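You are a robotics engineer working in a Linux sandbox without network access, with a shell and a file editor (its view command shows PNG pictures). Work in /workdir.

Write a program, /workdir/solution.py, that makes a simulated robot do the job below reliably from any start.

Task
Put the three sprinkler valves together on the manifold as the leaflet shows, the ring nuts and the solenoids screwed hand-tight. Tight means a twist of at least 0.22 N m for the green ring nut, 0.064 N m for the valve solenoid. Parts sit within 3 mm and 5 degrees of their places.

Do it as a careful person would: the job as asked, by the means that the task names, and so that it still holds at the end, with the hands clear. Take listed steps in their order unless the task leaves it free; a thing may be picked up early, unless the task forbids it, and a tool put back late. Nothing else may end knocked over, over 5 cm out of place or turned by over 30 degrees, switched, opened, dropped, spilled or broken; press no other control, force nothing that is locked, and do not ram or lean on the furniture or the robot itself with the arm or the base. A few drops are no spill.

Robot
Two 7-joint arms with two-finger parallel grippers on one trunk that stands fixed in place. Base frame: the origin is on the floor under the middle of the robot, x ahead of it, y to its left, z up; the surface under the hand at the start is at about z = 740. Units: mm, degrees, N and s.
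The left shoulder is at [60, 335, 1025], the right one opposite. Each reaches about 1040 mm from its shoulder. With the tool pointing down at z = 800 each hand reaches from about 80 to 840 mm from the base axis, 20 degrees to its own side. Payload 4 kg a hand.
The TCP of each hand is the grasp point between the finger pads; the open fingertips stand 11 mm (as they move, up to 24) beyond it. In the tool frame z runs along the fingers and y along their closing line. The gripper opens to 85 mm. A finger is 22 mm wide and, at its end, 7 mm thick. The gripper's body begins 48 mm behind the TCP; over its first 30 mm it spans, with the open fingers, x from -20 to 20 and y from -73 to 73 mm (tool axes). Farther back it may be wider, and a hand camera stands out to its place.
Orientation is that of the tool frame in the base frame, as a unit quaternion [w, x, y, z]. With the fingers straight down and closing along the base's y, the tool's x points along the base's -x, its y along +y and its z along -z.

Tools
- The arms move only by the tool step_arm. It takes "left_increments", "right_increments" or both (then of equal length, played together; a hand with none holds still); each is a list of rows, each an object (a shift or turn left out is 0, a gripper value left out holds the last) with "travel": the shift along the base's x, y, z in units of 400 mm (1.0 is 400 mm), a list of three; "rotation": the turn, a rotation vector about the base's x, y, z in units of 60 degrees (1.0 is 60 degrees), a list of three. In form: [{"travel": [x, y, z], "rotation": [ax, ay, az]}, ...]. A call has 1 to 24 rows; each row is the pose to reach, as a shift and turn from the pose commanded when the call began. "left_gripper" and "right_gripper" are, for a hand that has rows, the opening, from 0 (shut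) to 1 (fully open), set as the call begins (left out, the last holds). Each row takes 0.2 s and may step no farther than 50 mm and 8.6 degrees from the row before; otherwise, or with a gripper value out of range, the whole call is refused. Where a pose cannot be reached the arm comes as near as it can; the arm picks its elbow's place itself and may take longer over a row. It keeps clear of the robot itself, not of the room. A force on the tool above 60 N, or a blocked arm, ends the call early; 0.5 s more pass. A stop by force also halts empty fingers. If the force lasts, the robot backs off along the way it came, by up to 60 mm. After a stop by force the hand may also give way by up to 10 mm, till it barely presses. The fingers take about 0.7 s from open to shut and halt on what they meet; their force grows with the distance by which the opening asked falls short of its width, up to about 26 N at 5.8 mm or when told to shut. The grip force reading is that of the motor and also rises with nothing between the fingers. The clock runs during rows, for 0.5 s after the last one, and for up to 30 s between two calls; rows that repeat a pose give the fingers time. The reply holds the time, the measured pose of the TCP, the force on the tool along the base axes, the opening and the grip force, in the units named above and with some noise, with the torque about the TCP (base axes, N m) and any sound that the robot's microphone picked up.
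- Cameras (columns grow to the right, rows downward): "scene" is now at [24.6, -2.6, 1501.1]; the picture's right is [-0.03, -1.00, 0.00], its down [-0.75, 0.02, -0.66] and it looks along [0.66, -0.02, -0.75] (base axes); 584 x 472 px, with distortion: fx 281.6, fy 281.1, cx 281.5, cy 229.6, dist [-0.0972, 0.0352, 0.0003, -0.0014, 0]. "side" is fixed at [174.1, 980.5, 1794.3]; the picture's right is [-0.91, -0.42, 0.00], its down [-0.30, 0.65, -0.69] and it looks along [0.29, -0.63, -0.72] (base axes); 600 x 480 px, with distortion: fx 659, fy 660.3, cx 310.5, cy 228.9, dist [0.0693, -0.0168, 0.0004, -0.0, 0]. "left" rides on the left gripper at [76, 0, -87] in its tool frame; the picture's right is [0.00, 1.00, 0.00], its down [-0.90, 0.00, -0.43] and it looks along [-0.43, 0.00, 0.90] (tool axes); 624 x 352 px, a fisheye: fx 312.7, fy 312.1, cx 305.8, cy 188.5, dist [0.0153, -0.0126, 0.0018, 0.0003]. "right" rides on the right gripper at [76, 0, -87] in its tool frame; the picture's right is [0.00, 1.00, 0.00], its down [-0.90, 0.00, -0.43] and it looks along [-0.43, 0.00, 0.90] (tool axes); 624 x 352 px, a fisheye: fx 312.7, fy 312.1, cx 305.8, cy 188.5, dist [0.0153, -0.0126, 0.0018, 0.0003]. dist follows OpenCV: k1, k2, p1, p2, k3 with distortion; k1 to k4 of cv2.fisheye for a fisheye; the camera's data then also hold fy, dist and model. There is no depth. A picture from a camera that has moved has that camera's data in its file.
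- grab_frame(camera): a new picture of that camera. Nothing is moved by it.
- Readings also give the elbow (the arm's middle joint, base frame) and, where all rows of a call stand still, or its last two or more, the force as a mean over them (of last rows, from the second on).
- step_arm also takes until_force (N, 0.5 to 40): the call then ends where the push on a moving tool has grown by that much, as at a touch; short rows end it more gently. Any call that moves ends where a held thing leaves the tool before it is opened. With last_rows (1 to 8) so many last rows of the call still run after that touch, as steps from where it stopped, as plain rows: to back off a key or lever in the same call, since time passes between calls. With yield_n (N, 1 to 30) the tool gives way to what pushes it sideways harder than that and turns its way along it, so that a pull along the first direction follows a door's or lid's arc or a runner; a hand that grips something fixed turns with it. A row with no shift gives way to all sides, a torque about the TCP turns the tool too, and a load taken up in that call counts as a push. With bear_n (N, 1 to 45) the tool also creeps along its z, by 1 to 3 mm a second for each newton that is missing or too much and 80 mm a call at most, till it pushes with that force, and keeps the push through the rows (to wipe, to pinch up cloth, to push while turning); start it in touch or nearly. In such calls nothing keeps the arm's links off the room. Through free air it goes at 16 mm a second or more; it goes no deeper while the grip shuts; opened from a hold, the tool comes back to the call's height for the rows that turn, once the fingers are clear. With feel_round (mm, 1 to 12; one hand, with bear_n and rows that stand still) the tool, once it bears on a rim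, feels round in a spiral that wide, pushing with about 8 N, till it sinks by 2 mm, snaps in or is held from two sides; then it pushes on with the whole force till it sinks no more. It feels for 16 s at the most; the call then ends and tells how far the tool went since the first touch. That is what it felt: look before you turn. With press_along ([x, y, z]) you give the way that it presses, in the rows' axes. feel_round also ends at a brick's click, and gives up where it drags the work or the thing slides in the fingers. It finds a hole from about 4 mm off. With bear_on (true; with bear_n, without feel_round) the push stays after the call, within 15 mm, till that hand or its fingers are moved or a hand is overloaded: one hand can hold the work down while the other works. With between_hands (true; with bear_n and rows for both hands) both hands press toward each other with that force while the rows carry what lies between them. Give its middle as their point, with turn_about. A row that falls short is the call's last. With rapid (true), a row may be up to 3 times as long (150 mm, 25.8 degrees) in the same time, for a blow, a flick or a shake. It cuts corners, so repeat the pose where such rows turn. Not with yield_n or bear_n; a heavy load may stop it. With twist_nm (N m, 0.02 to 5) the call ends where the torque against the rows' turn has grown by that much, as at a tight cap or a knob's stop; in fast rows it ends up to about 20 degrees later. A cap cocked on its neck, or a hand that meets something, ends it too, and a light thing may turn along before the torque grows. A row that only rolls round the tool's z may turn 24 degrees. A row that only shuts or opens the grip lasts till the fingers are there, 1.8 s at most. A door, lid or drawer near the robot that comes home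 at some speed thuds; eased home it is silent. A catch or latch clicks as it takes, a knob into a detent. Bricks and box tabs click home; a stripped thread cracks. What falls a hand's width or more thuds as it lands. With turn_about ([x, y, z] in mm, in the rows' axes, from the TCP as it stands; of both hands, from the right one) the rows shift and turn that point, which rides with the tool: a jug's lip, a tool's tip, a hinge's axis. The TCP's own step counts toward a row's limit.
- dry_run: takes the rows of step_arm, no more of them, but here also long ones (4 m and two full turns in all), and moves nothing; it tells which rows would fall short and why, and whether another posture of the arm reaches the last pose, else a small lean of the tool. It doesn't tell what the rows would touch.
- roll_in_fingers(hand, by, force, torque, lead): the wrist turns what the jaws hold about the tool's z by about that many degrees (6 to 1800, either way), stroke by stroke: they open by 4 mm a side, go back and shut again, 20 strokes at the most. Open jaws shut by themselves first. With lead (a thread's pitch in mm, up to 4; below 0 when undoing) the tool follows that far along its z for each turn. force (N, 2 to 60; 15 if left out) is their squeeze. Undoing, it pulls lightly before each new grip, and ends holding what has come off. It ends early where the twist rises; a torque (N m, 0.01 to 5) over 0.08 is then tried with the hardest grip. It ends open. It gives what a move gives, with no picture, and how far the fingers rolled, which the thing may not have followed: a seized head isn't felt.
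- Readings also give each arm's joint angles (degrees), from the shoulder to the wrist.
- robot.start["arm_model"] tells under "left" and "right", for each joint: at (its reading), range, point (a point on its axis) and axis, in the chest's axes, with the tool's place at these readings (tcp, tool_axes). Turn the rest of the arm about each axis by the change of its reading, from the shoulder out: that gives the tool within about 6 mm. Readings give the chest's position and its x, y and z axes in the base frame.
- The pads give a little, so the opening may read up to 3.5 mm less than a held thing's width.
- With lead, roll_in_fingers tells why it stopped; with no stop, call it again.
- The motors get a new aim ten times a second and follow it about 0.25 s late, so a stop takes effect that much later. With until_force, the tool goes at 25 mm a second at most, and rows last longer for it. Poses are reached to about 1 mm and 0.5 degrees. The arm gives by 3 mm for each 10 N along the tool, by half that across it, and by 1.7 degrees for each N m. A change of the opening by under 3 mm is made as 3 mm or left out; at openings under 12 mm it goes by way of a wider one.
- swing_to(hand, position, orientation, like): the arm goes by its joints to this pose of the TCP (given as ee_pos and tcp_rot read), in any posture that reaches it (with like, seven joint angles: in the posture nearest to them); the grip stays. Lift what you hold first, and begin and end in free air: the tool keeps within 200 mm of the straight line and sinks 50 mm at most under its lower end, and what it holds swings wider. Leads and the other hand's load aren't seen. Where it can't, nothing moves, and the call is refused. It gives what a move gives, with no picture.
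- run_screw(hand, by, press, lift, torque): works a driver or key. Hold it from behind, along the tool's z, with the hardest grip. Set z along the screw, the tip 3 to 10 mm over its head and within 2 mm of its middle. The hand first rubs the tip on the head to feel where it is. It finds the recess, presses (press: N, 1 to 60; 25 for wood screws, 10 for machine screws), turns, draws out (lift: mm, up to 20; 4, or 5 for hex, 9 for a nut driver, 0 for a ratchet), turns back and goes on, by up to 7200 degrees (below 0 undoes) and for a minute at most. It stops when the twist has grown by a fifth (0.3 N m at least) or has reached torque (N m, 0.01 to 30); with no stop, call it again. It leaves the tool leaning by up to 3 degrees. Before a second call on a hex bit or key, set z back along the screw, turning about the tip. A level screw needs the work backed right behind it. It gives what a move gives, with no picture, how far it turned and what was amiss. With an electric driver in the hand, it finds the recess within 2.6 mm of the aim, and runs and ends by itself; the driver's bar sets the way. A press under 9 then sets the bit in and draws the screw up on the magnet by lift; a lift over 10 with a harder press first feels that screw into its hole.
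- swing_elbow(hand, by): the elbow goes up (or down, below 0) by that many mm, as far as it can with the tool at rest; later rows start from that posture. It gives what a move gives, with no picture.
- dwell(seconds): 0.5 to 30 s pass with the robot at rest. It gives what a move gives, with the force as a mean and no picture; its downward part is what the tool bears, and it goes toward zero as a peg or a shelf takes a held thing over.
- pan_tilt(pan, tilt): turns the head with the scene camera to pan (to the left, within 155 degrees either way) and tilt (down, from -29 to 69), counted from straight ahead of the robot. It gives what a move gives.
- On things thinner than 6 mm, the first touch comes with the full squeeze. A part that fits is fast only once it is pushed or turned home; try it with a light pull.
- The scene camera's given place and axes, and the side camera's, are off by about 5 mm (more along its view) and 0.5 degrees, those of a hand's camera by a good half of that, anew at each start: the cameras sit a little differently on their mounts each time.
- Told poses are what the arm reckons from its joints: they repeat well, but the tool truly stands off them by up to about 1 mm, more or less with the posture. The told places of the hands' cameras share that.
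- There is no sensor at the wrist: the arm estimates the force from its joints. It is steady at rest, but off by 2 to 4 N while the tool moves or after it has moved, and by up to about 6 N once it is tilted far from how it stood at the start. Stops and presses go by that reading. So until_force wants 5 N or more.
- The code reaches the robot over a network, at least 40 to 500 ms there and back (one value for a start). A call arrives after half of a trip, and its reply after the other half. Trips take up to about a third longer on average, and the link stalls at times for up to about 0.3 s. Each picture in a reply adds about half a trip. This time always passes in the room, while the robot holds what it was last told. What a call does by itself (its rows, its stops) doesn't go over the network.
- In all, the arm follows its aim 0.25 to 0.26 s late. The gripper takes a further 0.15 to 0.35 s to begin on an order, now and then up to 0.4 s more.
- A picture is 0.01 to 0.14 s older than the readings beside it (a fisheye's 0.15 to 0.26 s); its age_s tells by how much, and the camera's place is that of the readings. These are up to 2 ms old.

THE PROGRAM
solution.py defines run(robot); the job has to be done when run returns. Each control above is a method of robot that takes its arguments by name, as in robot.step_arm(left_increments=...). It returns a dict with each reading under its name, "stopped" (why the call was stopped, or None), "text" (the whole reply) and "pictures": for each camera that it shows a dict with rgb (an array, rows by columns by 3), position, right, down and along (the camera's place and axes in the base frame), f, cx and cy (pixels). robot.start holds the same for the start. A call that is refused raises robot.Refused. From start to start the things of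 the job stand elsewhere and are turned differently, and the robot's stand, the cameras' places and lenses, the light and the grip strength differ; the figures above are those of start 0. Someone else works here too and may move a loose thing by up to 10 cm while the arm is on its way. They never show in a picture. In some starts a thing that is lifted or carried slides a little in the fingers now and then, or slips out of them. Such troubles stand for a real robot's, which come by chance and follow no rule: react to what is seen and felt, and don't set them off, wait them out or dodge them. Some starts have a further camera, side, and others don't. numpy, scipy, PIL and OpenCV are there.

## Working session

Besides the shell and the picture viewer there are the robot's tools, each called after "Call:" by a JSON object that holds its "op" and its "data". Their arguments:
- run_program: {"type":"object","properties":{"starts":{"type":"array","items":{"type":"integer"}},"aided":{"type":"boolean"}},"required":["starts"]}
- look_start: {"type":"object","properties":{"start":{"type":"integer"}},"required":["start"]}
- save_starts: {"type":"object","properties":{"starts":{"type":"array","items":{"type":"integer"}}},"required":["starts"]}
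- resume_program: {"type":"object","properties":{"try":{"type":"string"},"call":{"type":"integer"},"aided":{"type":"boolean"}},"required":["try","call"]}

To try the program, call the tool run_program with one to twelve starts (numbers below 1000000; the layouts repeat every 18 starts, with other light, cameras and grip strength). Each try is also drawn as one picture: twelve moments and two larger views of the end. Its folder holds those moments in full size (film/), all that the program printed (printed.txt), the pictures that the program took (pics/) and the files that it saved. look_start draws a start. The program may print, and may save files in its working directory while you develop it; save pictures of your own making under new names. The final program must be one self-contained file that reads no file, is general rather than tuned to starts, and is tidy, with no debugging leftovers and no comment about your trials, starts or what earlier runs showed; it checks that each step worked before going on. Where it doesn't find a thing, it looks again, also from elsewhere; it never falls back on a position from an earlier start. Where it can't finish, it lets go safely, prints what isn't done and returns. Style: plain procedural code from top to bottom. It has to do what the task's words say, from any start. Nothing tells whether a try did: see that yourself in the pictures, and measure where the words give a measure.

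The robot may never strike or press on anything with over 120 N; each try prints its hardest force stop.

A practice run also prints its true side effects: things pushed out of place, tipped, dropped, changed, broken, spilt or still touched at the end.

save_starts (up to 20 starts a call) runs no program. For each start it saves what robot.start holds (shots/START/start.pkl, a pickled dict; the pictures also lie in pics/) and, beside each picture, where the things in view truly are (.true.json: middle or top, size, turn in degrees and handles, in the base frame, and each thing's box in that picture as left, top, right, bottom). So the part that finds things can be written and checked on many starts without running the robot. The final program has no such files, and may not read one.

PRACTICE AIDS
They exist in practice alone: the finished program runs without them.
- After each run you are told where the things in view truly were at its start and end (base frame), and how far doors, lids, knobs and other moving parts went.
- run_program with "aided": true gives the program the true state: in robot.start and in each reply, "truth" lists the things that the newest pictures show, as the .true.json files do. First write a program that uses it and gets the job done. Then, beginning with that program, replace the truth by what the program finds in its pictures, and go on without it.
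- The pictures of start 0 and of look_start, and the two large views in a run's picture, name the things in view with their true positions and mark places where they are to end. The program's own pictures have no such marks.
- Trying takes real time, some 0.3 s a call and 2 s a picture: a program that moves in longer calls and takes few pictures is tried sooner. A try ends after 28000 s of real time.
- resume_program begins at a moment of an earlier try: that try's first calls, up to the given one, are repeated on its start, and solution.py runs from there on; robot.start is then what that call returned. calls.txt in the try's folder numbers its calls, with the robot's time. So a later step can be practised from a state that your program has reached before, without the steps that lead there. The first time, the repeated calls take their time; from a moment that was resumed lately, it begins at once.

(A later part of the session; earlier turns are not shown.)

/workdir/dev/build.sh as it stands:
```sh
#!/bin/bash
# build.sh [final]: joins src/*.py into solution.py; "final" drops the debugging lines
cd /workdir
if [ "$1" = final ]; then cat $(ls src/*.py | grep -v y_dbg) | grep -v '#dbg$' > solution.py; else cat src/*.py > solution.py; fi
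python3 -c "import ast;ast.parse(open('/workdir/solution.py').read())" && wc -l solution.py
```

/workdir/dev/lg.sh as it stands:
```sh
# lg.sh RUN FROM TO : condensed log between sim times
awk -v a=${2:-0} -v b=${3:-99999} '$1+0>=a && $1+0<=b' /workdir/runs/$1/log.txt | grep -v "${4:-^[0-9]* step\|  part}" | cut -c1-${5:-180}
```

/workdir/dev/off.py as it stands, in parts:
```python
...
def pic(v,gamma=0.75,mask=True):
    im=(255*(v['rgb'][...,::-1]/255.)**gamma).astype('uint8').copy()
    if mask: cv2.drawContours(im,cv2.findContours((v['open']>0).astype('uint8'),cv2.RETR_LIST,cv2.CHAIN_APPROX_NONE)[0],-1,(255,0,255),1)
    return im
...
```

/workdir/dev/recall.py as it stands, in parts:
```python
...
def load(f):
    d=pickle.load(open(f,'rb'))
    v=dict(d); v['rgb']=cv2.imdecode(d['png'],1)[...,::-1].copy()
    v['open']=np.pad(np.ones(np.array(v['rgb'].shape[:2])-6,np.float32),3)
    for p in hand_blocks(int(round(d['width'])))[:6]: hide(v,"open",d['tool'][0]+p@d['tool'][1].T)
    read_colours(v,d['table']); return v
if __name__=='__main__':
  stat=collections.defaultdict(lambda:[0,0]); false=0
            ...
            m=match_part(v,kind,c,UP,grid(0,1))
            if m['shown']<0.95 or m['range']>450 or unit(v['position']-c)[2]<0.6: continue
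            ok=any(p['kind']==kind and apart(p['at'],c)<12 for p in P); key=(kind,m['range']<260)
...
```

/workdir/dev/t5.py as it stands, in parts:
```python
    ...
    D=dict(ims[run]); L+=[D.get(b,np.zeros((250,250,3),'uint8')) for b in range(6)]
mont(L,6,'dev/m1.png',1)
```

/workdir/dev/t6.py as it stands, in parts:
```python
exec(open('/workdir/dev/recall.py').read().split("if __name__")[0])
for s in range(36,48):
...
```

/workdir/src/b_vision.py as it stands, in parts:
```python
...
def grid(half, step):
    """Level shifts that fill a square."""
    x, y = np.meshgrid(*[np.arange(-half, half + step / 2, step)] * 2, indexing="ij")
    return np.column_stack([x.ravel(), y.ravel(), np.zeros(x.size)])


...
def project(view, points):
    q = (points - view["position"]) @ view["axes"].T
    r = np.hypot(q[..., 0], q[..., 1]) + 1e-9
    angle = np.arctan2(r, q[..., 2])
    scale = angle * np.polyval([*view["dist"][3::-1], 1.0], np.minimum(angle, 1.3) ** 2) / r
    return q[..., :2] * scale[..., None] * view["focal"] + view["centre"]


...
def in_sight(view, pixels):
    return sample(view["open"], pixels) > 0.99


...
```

```bash
cd /workdir; cat > dev/t1.py <<'E'
exec(open('/workdir/dev/recall.py').read().split("if __name__")[0])
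ims=[]
for f in sorted(glob.glob('/workdir/runs/018_start43/view*.pkl'))[22:]:
    v=load(f)
    for c in ([319,-118,749],[439,-162,749]):
        c=np.array(c,float); u=project(v,c); r=np.linalg.norm(v['position']-c)
        if in_sight(v,project(v,c+grid(30,10))).all() and r<520 and len(ims)<8:
            s=r/100; M=np.array([[s,0,150-u[0]*s],[0,s,150-u[1]*s]]); im=cv2.warpAffine(pic(v,.6,False),M,(300,300),flags=cv2.INTER_CUBIC)
            cv2.putText(im,f'{f[-7:-4]} {c[0]:.0f} r{r:.0f}',(3,15),0,.5,(255,255,255)); ims.append(im)
ims+=[np.zeros((300,300,3),'uint8')]*(8-len(ims))
top=np.vstack([np.hstack(ims[:4]),np.hstack(ims[4:])])
b=np.hstack([pic(load(f'/workdir/runs/018_start45/view{n:03d}.pkl'))[:,:600] for n in (33,41)])
cv2.imwrite('dev/m1.png',np.vstack([top,b]))
E
python3 dev/t1.py;  bash dev/lg.sh 018_start45 594 660 "^[0-9]* step.* $\|  part\|=====\|DRY\|twist\|until_force\|on valve" 150 | head -14
```

```text
594 holder way left 60.00 230 -38.08 (423.35, 45.69, 62.33, 194.49, 1280.76)
602 VIEW 41 left
602 held solenoid shift -1.20 TRUTH in tool d=[ 0.23 -0.34  0.43] tilt 1
602 holder [314.9  49.3  90.3] 0.99
608 lowered [314.6 109.3 773.5] short 0.40 lateral [ 0.18 -0.07]
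612 CHOICE solenoid [314.6 109.3 773.5] left [314.6 109.3 789.7 150.    0. ] True -19.98
620 VIEW 42 left
620 measured solenoid [314.4 109.  773.5] coarse [0.18 0.22 0.  ] 0.00 share 0.66 like 0.57 TRUTH d=[ 0.62 -0.05 -0.5 ] tilt 0
620 GRASP solenoid left [314.4 109.  789.7 150.    0. ] True cost -20.00 opening 47.60
634 TROUBLE the solenoid slipped out of the fingers
637 VIEW 43 left
637 CHOICE solenoid [280.4 265.9 754. ] right [272.8 273.6 769.7 -45.   25. ] True 3.47
657 TROUBLE the right arm cannot follow its way
657 CHOICE solenoid [280.4 265.9 754. ] right [272.8 273.6 769.7 -45.   25. ] True 3.33
```

View /workdir/dev/m1.png

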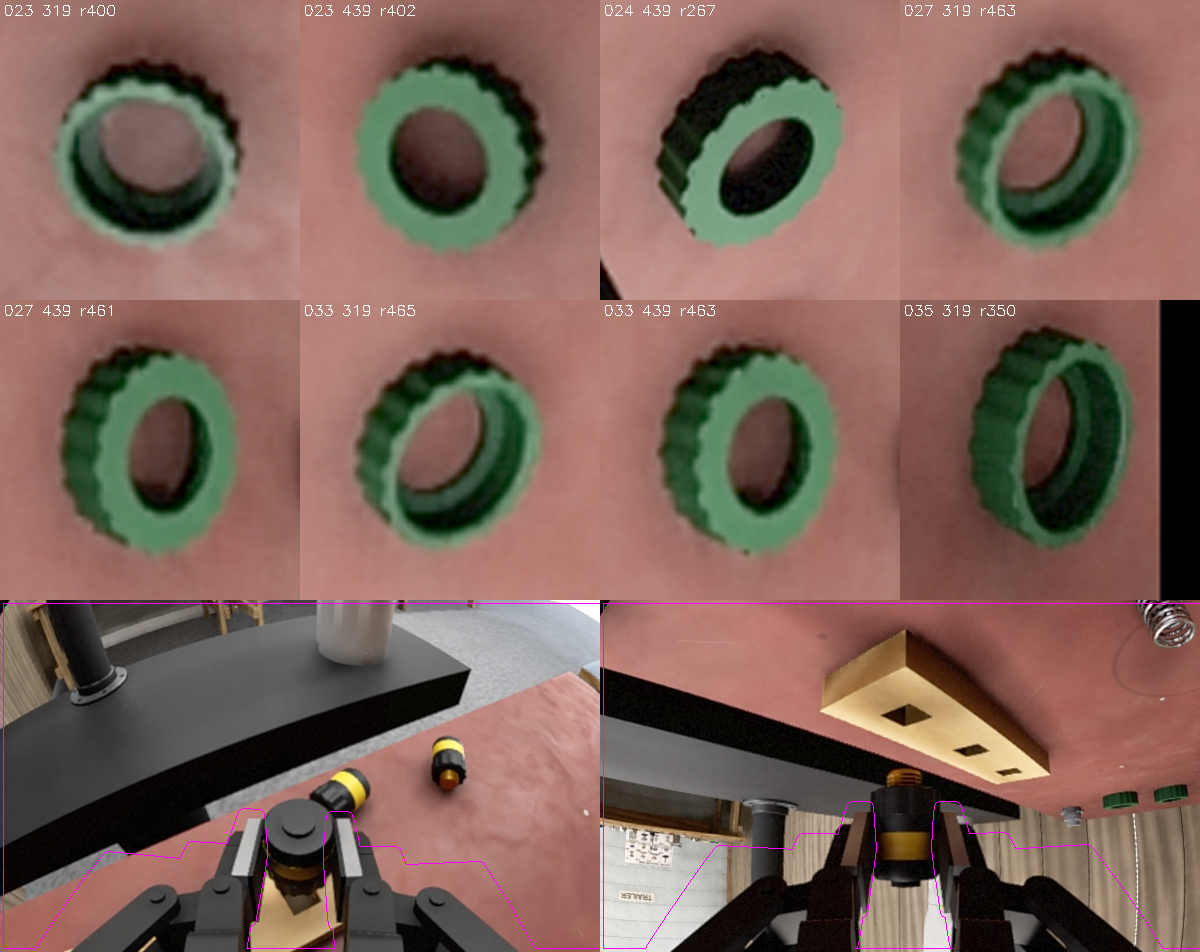

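```bash
cd /workdir; grep -h " holder \[" runs/018_start42/log.txt | cut -c1-90; cat > dev/moves.py <<'E'
import pickle,glob,sys,numpy as np
# things whose true place changed between two sightings while lying low (not held)
for run in sorted(glob.glob(f'/workdir/runs/{sys.argv[1]}*')):
    seen=[]; first=None; o=[]; names=set()
    for f in sorted(glob.glob(run+'/view*.pkl')):
        d=pickle.load(open(f,'rb'))
        for t in d['truth'] or []:
            c=np.array(t['centre'],float); names.add(t['name'])
            if c[2]>790 and 'manifold' not in t['name']: continue
            if not any(n==t['name'] and np.linalg.norm(c-p)<5 and abs(tl-t['tilt'])<8 for n,p,tl in seen):
                seen.append((t['name'],c,t['tilt']))
                if int(f[-7:-4])>6 and not (c[2]==773 and 'sol' in t['name']): o.append(f"{d.get('clock',0):.0f}s v{f[-7:-4]} {t['name'].split()[-1]} {c.astype(int).tolist()} t{t['tilt']}")
    print(run[-8:],' | '.join(o),[n for n in names if 'valve' not in n and 'nut' not in n and 'manif' not in n])
E
python3 dev/moves.py 018; grep -h "missed\|not where" runs/018_start{39,42,44,46}/log.txt | grep -v manifold
```

```text
67 holder [392.8 297.8  85.   -1.7   1.1  -3.1   0.3  -0.3   0.4] 1.00
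392 holder [393.7 298.   85.8  -1.7   4.1   3.4  -0.   -0.4   1.2] 1.00
424 holder [392.9 297.9  85.8] 0.73
_start36  []
_start37 214s v023 spring [479, 451, 749] t0 | 566s v039 solenoid [312, -4, 754] t90 | 606s v040 solenoid [335, -27, 754] t90 []
_start38 330s v028 nut [551, -148, 749] t0 | 970s v054 bonnet [576, -148, 756] t0 | 1074s v058 nut [576, -148, 749] t0 []
_start39 197s v019 spring [475, 484, 749] t0 | 506s v030 solenoid [266, -104, 754] t90 | 1205s v059 manifold [472, 149, 773] t0 | 1317s v066 nut [505, -171, 749] t0 | 1548s v071 solenoid [241, 277, 754] t90 []
_start40 728s v047 spring [360, 308, 749] t0 []
_start41 394s v032 solenoid [215, 183, 754] t90 []
_start42 202s v023 bonnet [714, -67, 756] t0 | 456s v034 holder [393, 298, 749] t0 | 836s v056 bonnet [575, -76, 756] t0 ['solenoid holder']
_start43 204s v023 nut [319, -118, 749] t180 | 600s v040 diaphragm [240, -51, 753] t0 | 634s v043 holder [265, 151, 749] t0 | 658s v044 diaphragm [336, 405, 753] t0 | 762s v051 spring [721, 499, 749] t0 | 847s v057 elbow [800, -350, 764] t0 ['pipe elbow', 'solenoid holder']
_start44 255s v028 nut [425, -351, 749] t0 | 312s v031 nut [483, -123, 749] t0 | 724s v045 diaphragm [767, 283, 753] t0 | 929s v058 bonnet [577, -148, 756] t0 | 992s v062 nut [769, 283, 749] t0 | 1194s v067 nut [579, -147, 749] t0 | 1451s v075 manifold [617, 105, 773] t0 | 1579s v078 solenoid [475, 331, 754] t90 []
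_start45 460s v034 solenoid [411, 215, 754] t90 | 483s v035 solenoid [367, 289, 754] t90 | 560s v038 solenoid [333, -150, 754] t90 | 637s v043 solenoid [312, 221, 754] t90 []
_start46 480s v032 solenoid [367, -81, 754] t90 | 772s v048 spring [652, 127, 749] t0 | 912s v057 bonnet [577, -149, 756] t0 | 1147s v065 nut [601, -124, 749] t0 | 1290s v068 manifold [503, 107, 773] t0 | 1358s v070 solenoid [363, 300, 754] t90 []
_start47  []
187 TROUBLE the fingers missed the spring
740 TROUBLE the bonnet is not where it was seen
248 TROUBLE the fingers missed the nut
260 TROUBLE the nut is not where it was seen
766 TROUBLE the fingers missed the spring
781 TROUBLE the spring is not where it was seen
```

```bash
cd /workdir; for s in 36 37 38 39 40 41 42 43 44 45 46 47; do stat -c '%y' runs/018_start$s/view001.pkl runs/018_start$s/log.txt | cut -c12-19 | tr '\n' ' '; tail -1 runs/018_start$s/log.txt | cut -d' ' -f1; done; for s in 41 45; do grep -B4 "TROUBLE.*slipped" runs/018_start$s/log.txt | grep "step" | cut -c1-135; done
```

```text
05:24:07 05:29:52 380
05:23:22 05:40:32 958
05:23:26 05:47:35 1303
05:23:47 06:01:18 1708
05:23:26 05:44:52 1102
05:23:24 05:32:38 468
05:23:47 05:50:40 1296
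05:24:09 05:39:28 900
05:24:09 06:06:30 1766
05:24:08 05:36:29 687
05:23:47 05:55:49 1488
05:23:48 05:28:30 361
379 step right 9 {right_gripper: 0.56} [ 234.7  168.7  812.5 -140.7   -0.1] w 47.60 F [-0.3  1.1  1.2]  
384 step right 23 {until_force: 7} [ 236.2  169.3  769.4 -140.8    0.4] w 47.60 F [-0.4  0.5  1.5]  
386 step right 4 {right_gripper: 0.00} [ 235.4  169.   769.9 -140.8    0.3] w 27.60 F [0.  1.  0.8]  
387 step right 6 {} [ 236.2  169.2  799.7 -140.8    0.3] w 0.00 F [-0.4  0.5  0.3] stopped in row 6 (right hand): the held thing left t
473 step right 4 {right_gripper: 0.00} [418.8 203.5 768.6 -59.4 -38.1] w 27.60 F [ 0.2  1.1 -0.8]  
474 step right 6 {} [418.7 204.1 797.9 -59.3 -38.1] w 27.60 F [ 0.1  1.3 -2.2]  
476 step right 22 {} [415.1 189.7 822.7 -69.5 -32.7] w 0.00 F [ 0.7  3.  -1.8] stopped in row 4 (right hand): the held thing left the t
629 step left 23 {until_force: 7} [ 314.5  109.3  790.2 -209.9    0.2] w 47.60 F [-0.9  1.4  0.8]  
631 step left 4 {left_gripper: 0.00} [ 314.6  109.2  790.4 -209.9    0.3] w 27.20 F [-0.5 -0.2  0.4]  
632 step left 6 {} [ 314.3  109.2  819.9 -209.9    0.3] w 27.20 F [-0.6  0.2 -0.7]  
634 step left 18 {} [ 314.5  108.3  887.4 -209.9    0.1] w 0.00 F [-2.1  0.3 -0.4] stopped in row 4 (left hand): the held thing left th
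```

```bash
cd /workdir && bash dev/build.sh && wc -l solution.py src/*.py && cat src/a_head.py src/b_vision.py
```

```text
1527 solution.py
  1527 solution.py
    70 src/a_head.py
   302 src/b_vision.py
   112 src/c_edges.py
   370 src/d_arm.py
   182 src/e_look.py
   292 src/f_job.py
   129 src/g_build.py
    37 src/y_dbg.py
    33 src/z_run.py
  3054 total
"""Builds up the three sprinkler valves on their manifold, in the leaflet's order.

Lengths are in mm, angles in degrees, places in the robot's base frame. A pose of
a hand is [x, y, z, yaw, tilt]: the fingers point down, lean by 'tilt' toward the
heading 'yaw', and close across that heading. A step that fails raises
RuntimeError; the robot then looks again and has another go.
"""
from functools import lru_cache
from itertools import islice

import cv2
import numpy as np
from scipy.optimize import least_squares
from scipy.spatial.transform import Rotation

UP = np.array([0.0, 0.0, 1.0])
TABLE = 740.0

# How a colour looks beside the red table: (red, green, yellow, brightness).
COLOURS = {
    "table": (1.0, 0.0, 0.0, 0.0),
    "black": (0.1, 0.0, 0.0, -0.45),
    "shade": (0.85, 0.0, 0.0, -0.65),
    "metal": (0.35, 0.0, 0.0, 0.2),
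    "grey": (0.0, 0.0, 0.0, 0.4),
    "white": (0.0, 0.0, 0.0, 0.8),
    "green": (0.0, 1.0, 0.1, -0.1),
    "yellow": (0.0, 0.0, 1.0, 0.6),
    "brass": (0.5, 0.0, 0.8, 0.1),
    "wood": (0.2, 0.0, 0.35, 0.6),
}

# A round thing is a stack of rings: (bottom, top, outer radius, inner radius, colour).
SHAPES = {
    "valve": ((0, 1, 14.1, 0, "black"), (0, 10, 19.6, 14, "black"), (0, 21.3, 22, 19.5, "green")),
    "diaphragm": ((0, 8, 11, 0, "black"), (8, 11.5, 18.5, 0, "black"), (11.5, 26, 6, 0, "white")),
    "spring": ((0, 1, 6.4, 0, "shade"), (0, 18, 8.5, 6.3, "metal")),
    "bonnet": ((0, 5.5, 18, 0, "grey"), (5.5, 9.5, 22.5, 0, "grey"), (9.5, 22.5, 16.5, 0, "grey"),
               (22.5, 33, 12.5, 7.9, "grey")),
    "nut": ((0, 18, 29, 17.8, "green"),),
    "solenoid": ((0, 8, 6.5, 0, "brass"), (8, 19, 14, 0, "black"), (19, 25.3, 13.4, 0, "black"),
                 (25.3, 36.3, 13.5, 0, "yellow"), (36.3, 42, 13.4, 0, "black"), (42, 47, 6, 0, "black")),
}
STACK = ("diaphragm", "spring", "bonnet", "nut", "solenoid")
VALVE_NAMES = ("FRONT", "BACK", "BEDS")

# The height of each thing's foot in a finished valve, and how far above that a threaded one starts.
SEAT = {"valve": TABLE + 44.7, "diaphragm": TABLE + 47, "spring": TABLE + 59, "bonnet": TABLE + 60,
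        "nut": TABLE + 56, "solenoid": TABLE + 85}
THREAD = {"nut": {"depth": 7.0, "pitch": 3.0, "twist": 0.35}, "solenoid": {"depth": 4.0, "pitch": 2.0, "twist": 0.16}}

# How a standing part is held: its width, the fingertips' height over its foot, and the opening that leaves it on a valve.
GRIP = {"diaphragm": (12.1, 16.5, 18), "spring": (17.1, 8.5, 26), "bonnet": (32.9, 12.5, 47),
        "nut": (58.4, 4.5, 74), "solenoid": (27.6, 16.0, 44)}

# The manifold from its middle valve, with the pipe toward +y; the holder from its middle.
VALVE_PITCH = 95.0
BOARD = ((-150, -66), (150, 94), TABLE + 13)
PIPE = ((-150, 46), (150, 87), TABLE + 52)
HOLDER_SIZE, HOLDER_TOP = (180.0, 50.0), TABLE + 18
HOLES, HOLE_WIDTH = (-60.0, 0.0, 60.0), 17.0

SHOULDER = {"left": np.array([60.0, 335.0, 1025.0]), "right": np.array([60.0, -335.0, 1025.0])}
UPPER_ARM, FOREARM, WRIST = 421.0, 314.0, 309.5
REACH = (258.0, 720.0)
PARK = {"left": (350.0, 570.0, 1040.0), "right": (620.0, -370.0, 1040.0)}
MAP_CORNER, MAP_CELL, MAP_SIZE = np.array([0.0, -700.0]), 2.0, (620, 860)

# The robot, its last readings, and all that it has found out.
world = {}


# ---------------------------------------------------------------- geometry

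def unit(v):
    return v / (np.linalg.norm(v, axis=-1, keepdims=True) + 1e-12)


def heading(angle):
    return np.array([np.cos(np.radians(angle)), np.sin(np.radians(angle)), 0.0])


def bearing(v):
    return np.degrees(np.arctan2(v[1], v[0]))


def wrapped(angle):
    return (angle + 180) % 360 - 180


def angle_between(a, b):
    return np.degrees(np.arccos(np.clip(a @ b, -1, 1)))


def apart(a, b):
    """Distance between two places, seen from above."""
    return np.hypot(a[0] - b[0], a[1] - b[1])


def at_height(place, z):
    return np.array([place[0], place[1], z], float)


def turned(yaw):
    return np.column_stack([heading(yaw), heading(yaw + 90), UP])


def frame_along(axis, toward):
    """Columns x, y, z with z along the axis and x as near to 'toward' as it can be."""
    side = unit(np.cross(axis, toward + np.array([1e-6, 2e-6, 3e-6])))
    return np.column_stack([np.cross(side, axis), side, axis])


def grid(half, step):
    """Level shifts that fill a square."""
    x, y = np.meshgrid(*[np.arange(-half, half + step / 2, step)] * 2, indexing="ij")
    return np.column_stack([x.ravel(), y.ravel(), np.zeros(x.size)])


def length(kind):
    return SHAPES[kind][-1][1]


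def radius(kind):
    return max(ring[2] for ring in SHAPES[kind])


def resting_height(kind, axis):
    """How high a part's middle is over the surface that it lies on."""
    sag = np.hypot(axis[0], axis[1])
    return max(outer * sag - (z - length(kind) / 2) * axis[2]
               for bottom, top, outer, _, _ in SHAPES[kind] for z in (bottom, top))


def ring_at(kind, points):
    """The ring that each point (from the thing's middle, z along it) lies in, or -1."""
    r, z = np.hypot(points[..., 0], points[..., 1]), points[..., 2] + length(kind) / 2
    index = np.full(r.shape, -1)
    for i, (bottom, top, outer, inner, _) in enumerate(SHAPES[kind]):
        index[(z >= bottom) & (z <= top) & (r < outer - 0.05) & (r >= inner + 0.05 * (inner > 0))] = i
    return index


def hull_points(kind, middle, axis):
    """Points on the rims of a part's rings."""
    rims = [outer * heading(angle) + (z - length(kind) / 2) * UP
            for bottom, top, outer, _, _ in SHAPES[kind] for z in (bottom, top) for angle in range(0, 360, 20)]
    return middle + np.array(rims) @ frame_along(axis, heading(45)).T


# ---------------------------------------------------------------- pictures

def project(view, points):
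    q = (points - view["position"]) @ view["axes"].T
    r = np.hypot(q[..., 0], q[..., 1]) + 1e-9
    angle = np.arctan2(r, q[..., 2])
    scale = angle * np.polyval([*view["dist"][3::-1], 1.0], np.minimum(angle, 1.3) ** 2) / r
    return q[..., :2] * scale[..., None] * view["focal"] + view["centre"]


def on_plane(view, pixels, z):
    """Where the rays through these pixels reach the height z."""
    bent = (np.asarray(pixels, float) - view["centre"]) / view["focal"]
    r = np.linalg.norm(bent, axis=-1, keepdims=True) + 1e-9
    angle = r
    for _ in range(4):
        angle = r / np.polyval([*view["dist"][3::-1], 1.0], angle ** 2)
    ray = np.concatenate([bent / r * np.sin(angle), np.cos(angle)], -1) @ view["axes"]
    return view["position"] + ray * (z - view["position"][2]) / np.minimum(ray[..., 2:], -0.05)


def sample(image, pixels):
    """The image at a list, or a table, of pixels; zero outside it."""
    table = (pixels if pixels.ndim == 3 else pixels[None]).astype(np.float32)
    values = cv2.remap(image, table[..., 0], table[..., 1], cv2.INTER_LINEAR)
    return values if pixels.ndim == 3 else values[0]


def in_sight(view, pixels):
    return sample(view["open"], pixels) > 0.99


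def hide(view, mask, points):
    """Clears a mask over the picture where a convex thing shows."""
    ahead = points[unit(points - view["position"]) @ view["axes"][2] > 0.1]
    if len(ahead):
        outline = cv2.convexHull(np.round(project(view, ahead)).astype(np.int32))
        cv2.fillConvexPoly(view[mask], outline, 0)
        cv2.polylines(view[mask], [outline], True, 0, 5)


def table_colour(rgb):
    image = cv2.GaussianBlur(rgb.astype(np.float32), (0, 0), 1.5) + 4
    red, green, blue = np.moveaxis(image, -1, 0)
    return np.median(image[(red > 1.35 * green) & (green < 1.35 * blue) & (red > 40)], axis=0) - 4


def full_gain(colour):
    return np.sum((np.array(COLOURS[colour]) - COLOURS["table"]) ** 2)


def read_colours(view, table):
    """Adds to a view where it shows bare table, and how much better than that each colour explains a pixel."""
    view["smooth"] = cv2.GaussianBlur(view["rgb"].astype(np.float32), (0, 0), 0.7)
    r, g, b = np.moveaxis(np.log(view["smooth"] * np.float32([150, 84, 78] / table) + 5), -1, 0)
    red = np.clip((r - g - 0.13) / 0.25, 0, 1)
    green = np.clip((g - r - 0.08) / 0.22, 0, 1)
    yellow = np.clip((g - b - 0.12) / 0.55, 0, 1) * (1 - green)
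    bare = red * (1 - yellow)
    lighting = (cv2.blur(g * bare, (41, 41)) + 0.02 * np.log(89)) / (cv2.blur(bare, (41, 41)) + 0.02)
    view["look"] = np.dstack([red, green, yellow, np.clip(g - lighting, -0.8, 0.8)]).astype(np.float32)
    misfit = {name: ((view["look"] - np.float32(colour)) ** 2).sum(-1) for name, colour in COLOURS.items()}
    view["gain"] = {name: misfit["table"] - misfit[name] for name in COLOURS}
    view["bare"] = bare.astype(np.float32)


# ---------------------------------------------------------------- finding things by their colours

@lru_cache(maxsize=None)
def appearance(kind, aspect):
    """A part as seen from 'aspect' degrees off its axis: points by colour, the area of each, and a halo round it."""
    step = radius(kind) / 9
    reach = np.hypot(radius(kind), length(kind) / 2) + 7
    across, depth = np.arange(-reach, reach, step), np.arange(reach, -reach, -0.7)
    eye = np.array([np.sin(np.radians(aspect)), 0.0, np.cos(np.radians(aspect))])
    plane = across[:, None, None] * np.cross(heading(90), eye) + across[None, :, None] * heading(90)
    rings = ring_at(kind, plane[:, :, None] + depth[:, None] * eye)
    first = (rings >= 0).argmax(-1)
    ring = np.take_along_axis(rings, first[..., None], -1)[..., 0]
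    surface = plane + depth[first][..., None] * eye
    gap = cv2.distanceTransform((ring < 0).astype(np.uint8), cv2.DIST_L2, 3) * step
    patches = [(SHAPES[kind][i][4], surface[ring == i]) for i in np.unique(ring[ring >= 0])]
    return patches, step * step, plane[(gap > 3.5) & (gap < 7)]


def match_part(view, kind, middle, axis, shifts):
    """Slides a part about by the shifts, and gives it at the place where it explains the picture best."""
    eye = unit(view["position"] - middle)
    patches, area, halo = appearance(kind, int(round(angle_between(eye, axis) / 6)) * 6)
    frame = frame_along(axis, eye)
    slides = project(view, middle + shifts) - project(view, middle)
    gain = 0
    for colour, points in patches:
        pixels = project(view, middle + points @ frame.T) + slides[:, None]
        gain = gain + (sample(view["gain"][colour], pixels) * sample(view["ground"], pixels)).sum(1)
    place = middle + shifts[gain.argmax()]
    inside = project(view, place + np.vstack([points for _, points in patches]) @ frame.T)
    return {"kind": kind, "at": place, "axis": axis, "range": np.linalg.norm(view["position"] - place),
            "gain": gain.max() * area, "shown": sample(view["ground"], inside).mean(), "bare": sample(view["bare"], inside).mean(),
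            "likeness": gain.max() / sum(full_gain(colour) * len(points) for colour, points in patches),
            "halo": project(view, place + halo @ frame.T)}


def blobs(view):
    """Pixels in the middle of the small things on the table, with each thing's radius."""
    height = view["position"][2] - TABLE
    seam, size = round(1.5 * view["focal"][0] / height), 2 * int(12 * view["focal"][0] / height) + 1
    pits = cv2.morphologyEx(view["gain"]["shade"], cv2.MORPH_TOPHAT, np.ones((size, size), np.uint8)) > 0.4
    bare = ((view["bare"] > 0.5) & ~pits) | (view["ground"] == 0)
    bare = cv2.erode(bare.astype(np.uint8), np.ones((2 * seam + 1, 2 * seam + 1), np.uint8))
    _, label, stats, _ = cv2.connectedComponentsWithStats(bare, connectivity=4)
    holes = stats[:, cv2.CC_STAT_AREA] < (45 * view["focal"][0] / height) ** 2
    depth = cv2.distanceTransform(((label == 0) | holes[label]).astype(np.uint8), cv2.DIST_L2, 5)
    depth = cv2.GaussianBlur(depth, (0, 0), 1.0) - seam
    v, u = np.nonzero((depth > 1.5) & (depth == cv2.dilate(depth, np.ones((size, size), np.uint8))))
    pixels = np.column_stack([u, v]).astype(float)
    ranges = np.linalg.norm(on_plane(view, pixels, TABLE) - view["position"], axis=1)
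    radii = depth[v, u] * ranges / view["focal"][0]
    keep = (radii > 4) & (radii < 36) & (ranges < min(700, 2 * height))
    return zip(pixels[keep], radii[keep])


def postures(kind):
    """The directions that a loose part's axis can take."""
    return [heading(angle) for angle in range(0, 360, 15)] if kind == "solenoid" else [UP]


def stands_free(view, part, neighbours):
    """The share of bare table round a part, leaving out where its neighbours show."""
    view["around"] = view["ground"].copy()
    for neighbour in (known for known in neighbours if known is not part):
        hide(view, "around", hull_points(neighbour["kind"], neighbour["at"], neighbour["axis"]))
    weight = sample(view["around"], part["halo"])
    return np.sum(weight * (sample(view["bare"], part["halo"]) > 0.4)) / max(weight.sum(), 0.5 * len(weight))


def find_parts(view):
    """The loose parts that a picture shows with bare table, or other parts, all round them."""
    found, parts = [], []
    for pixel, size in blobs(view):
        guesses = [match_part(view, kind, on_plane(view, pixel, TABLE + resting_height(kind, axis)), axis, grid(9, 3))
                   for kind in STACK if 0.4 < size / radius(kind) < 1.7 for axis in postures(kind)]
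        if guesses:
            best = max(guesses, key=lambda guess: guess["gain"])
            found.append(match_part(view, best["kind"], best["at"], best["axis"], grid(3, 0.75)))
    for part in sorted(found, key=lambda part: -part["gain"]):
        whole = part["shown"] > (0.97 if part["kind"] == "spring" else 0.7)
        if part["likeness"] > 0.25 and whole and all(apart(part["at"], known["at"]) > 25 for known in parts):
            parts.append(part)
    neighbours = [part for part in parts if part["likeness"] > 0.4 and stands_free(view, part, []) > 0.75]
    return [part for part in parts if stands_free(view, part, neighbours) > 0.85]


def stack_colours(place, count, rays):
    """The colour that each ray first meets on a valve with 'count' parts on it; not a number where it misses."""
    colours, nearest = np.full((len(rays), 4), np.nan), np.full(len(rays), rays.shape[1])
    for kind in ("valve",) + STACK[:count]:
        rings = ring_at(kind, rays - at_height(place, SEAT[kind] + length(kind) / 2))
        first = (rings >= 0).argmax(1)
        ring = rings[np.arange(len(rays)), first]
        shows = (ring >= 0) & (first < nearest)
        colours[shows], nearest[shows] = np.array([COLOURS[shape[4]] for shape in SHAPES[kind]])[ring[shows]], first[shows]
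    return colours


def presence(view, place, kind):
    """Near 0 where the valve at a place looks as it does before it gets this part, and near 1 where it has got it."""
    targets = at_height(place, TABLE + 70) + grid(45, 1.5)
    rays = targets[:, None] + unit(targets - view["position"])[:, None] * np.arange(-72, 32, 0.8)[:, None]
    before, after = (stack_colours(place, STACK.index(kind) + more, rays) for more in (0, 1))
    pixels = project(view, targets)
    telling = in_sight(view, pixels) & (np.nansum((after - before) ** 2, axis=1) > 0.1)
    change = (after - before)[telling]
    return np.sum((sample(view["look"], pixels) - before)[telling] * change) / (np.sum(change ** 2) + 1)


def pattern(name):
    """Patches of colour that the manifold or the holder shows from above: (colour, height, points)."""
    if name == "manifold":
        valves = []
        for valve, count in enumerate(world["built"]):
            colour, z, size = (3 * [("green", 60, 22)] + [("grey", 72, 16)] + 2 * [("green", 72, 24)])[count]
            ring = np.array([(valve - 1) * VALVE_PITCH * heading(0) + size * heading(angle) for angle in range(0, 360, 20)])
            valves.append((colour, TABLE + z, ring[:, :2]))
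        return valves + [("white", TABLE + 45, np.array([(x, y) for x in range(-130, 131, 20) for y in (57, 75)])),
                         ("wood", BOARD[2], np.array([(x, y) for x in (-135, -48, 48, 135) for y in (-55, -40, -25)]))]
    top = [(x, y) for x in range(-84, 85, 12) for y in (-19, 19)] + [(x, 0) for x in (-84, -30, 30, 84)]
    around = [(x, y) for x in range(-84, 85, 24) for y in (-34, 34)] + [(x, y) for x in (-99, 99) for y in range(-18, 19, 6)]
    return [("wood", HOLDER_TOP, np.array(top)), ("table", TABLE + 9, np.array(around))]


def from_above(views, colour, places):
    """How much the views agree, from 0 to 1, that these places have that colour."""
    total, weight = 0.0, 1e-6
    for view in views:
        pixels = project(view, places)
        value = view["bare"] if colour == "table" else np.clip(view["gain"][colour] / full_gain(colour), 0, 1)
        trust = in_sight(view, pixels) * unit(view["position"] - places)[..., 2] ** 6
        total, weight = total + trust * sample(value.astype(np.float32), pixels), weight + trust
    return (total / weight).astype(np.float32)


def find_fixture(views, name, centre, half, cell, yaws):
    """Searches a square for the manifold or the holder; gives its place, its yaw and how well it fits."""
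    shifts = grid(half, cell)
    places = (at_height(centre, 0) + shifts).reshape(2 * [int(np.sqrt(len(shifts)))] + [3])
    layers = [(from_above(views, colour, places + z * UP), points) for colour, z, points in pattern(name)]
    best, pad, room = {"fit": -1.0}, int(175 / cell), np.ones(places.shape[:2], np.float32)
    if name == "holder":
        across = (places - world["manifold"]["at"]) @ turned(world["manifold"]["yaw"])
        room[(abs(across[..., 0]) < BOARD[1][0]) & (across[..., 1] > BOARD[0][1]) & (across[..., 1] < BOARD[1][1])] = 0
    for yaw in yaws:
        score = room
        for layer, points in layers:
            kernel = np.zeros((2 * pad + 1, 2 * pad + 1), np.float32)
            np.add.at(kernel, tuple(np.round(points @ turned(yaw)[:2, :2].T / cell).astype(int).T + pad), 1 / len(points))
            score = score * cv2.filter2D(layer, -1, kernel, borderType=cv2.BORDER_CONSTANT)
        score = cv2.GaussianBlur(score, (0, 0), 1.0)
        fit = max(score.max(), 0.0) ** (1 / len(layers))
        if fit > best["fit"]:
            best = {"at": places.reshape(-1, 3)[score.argmax()], "yaw": yaw, "fit": fit}
    return best
```

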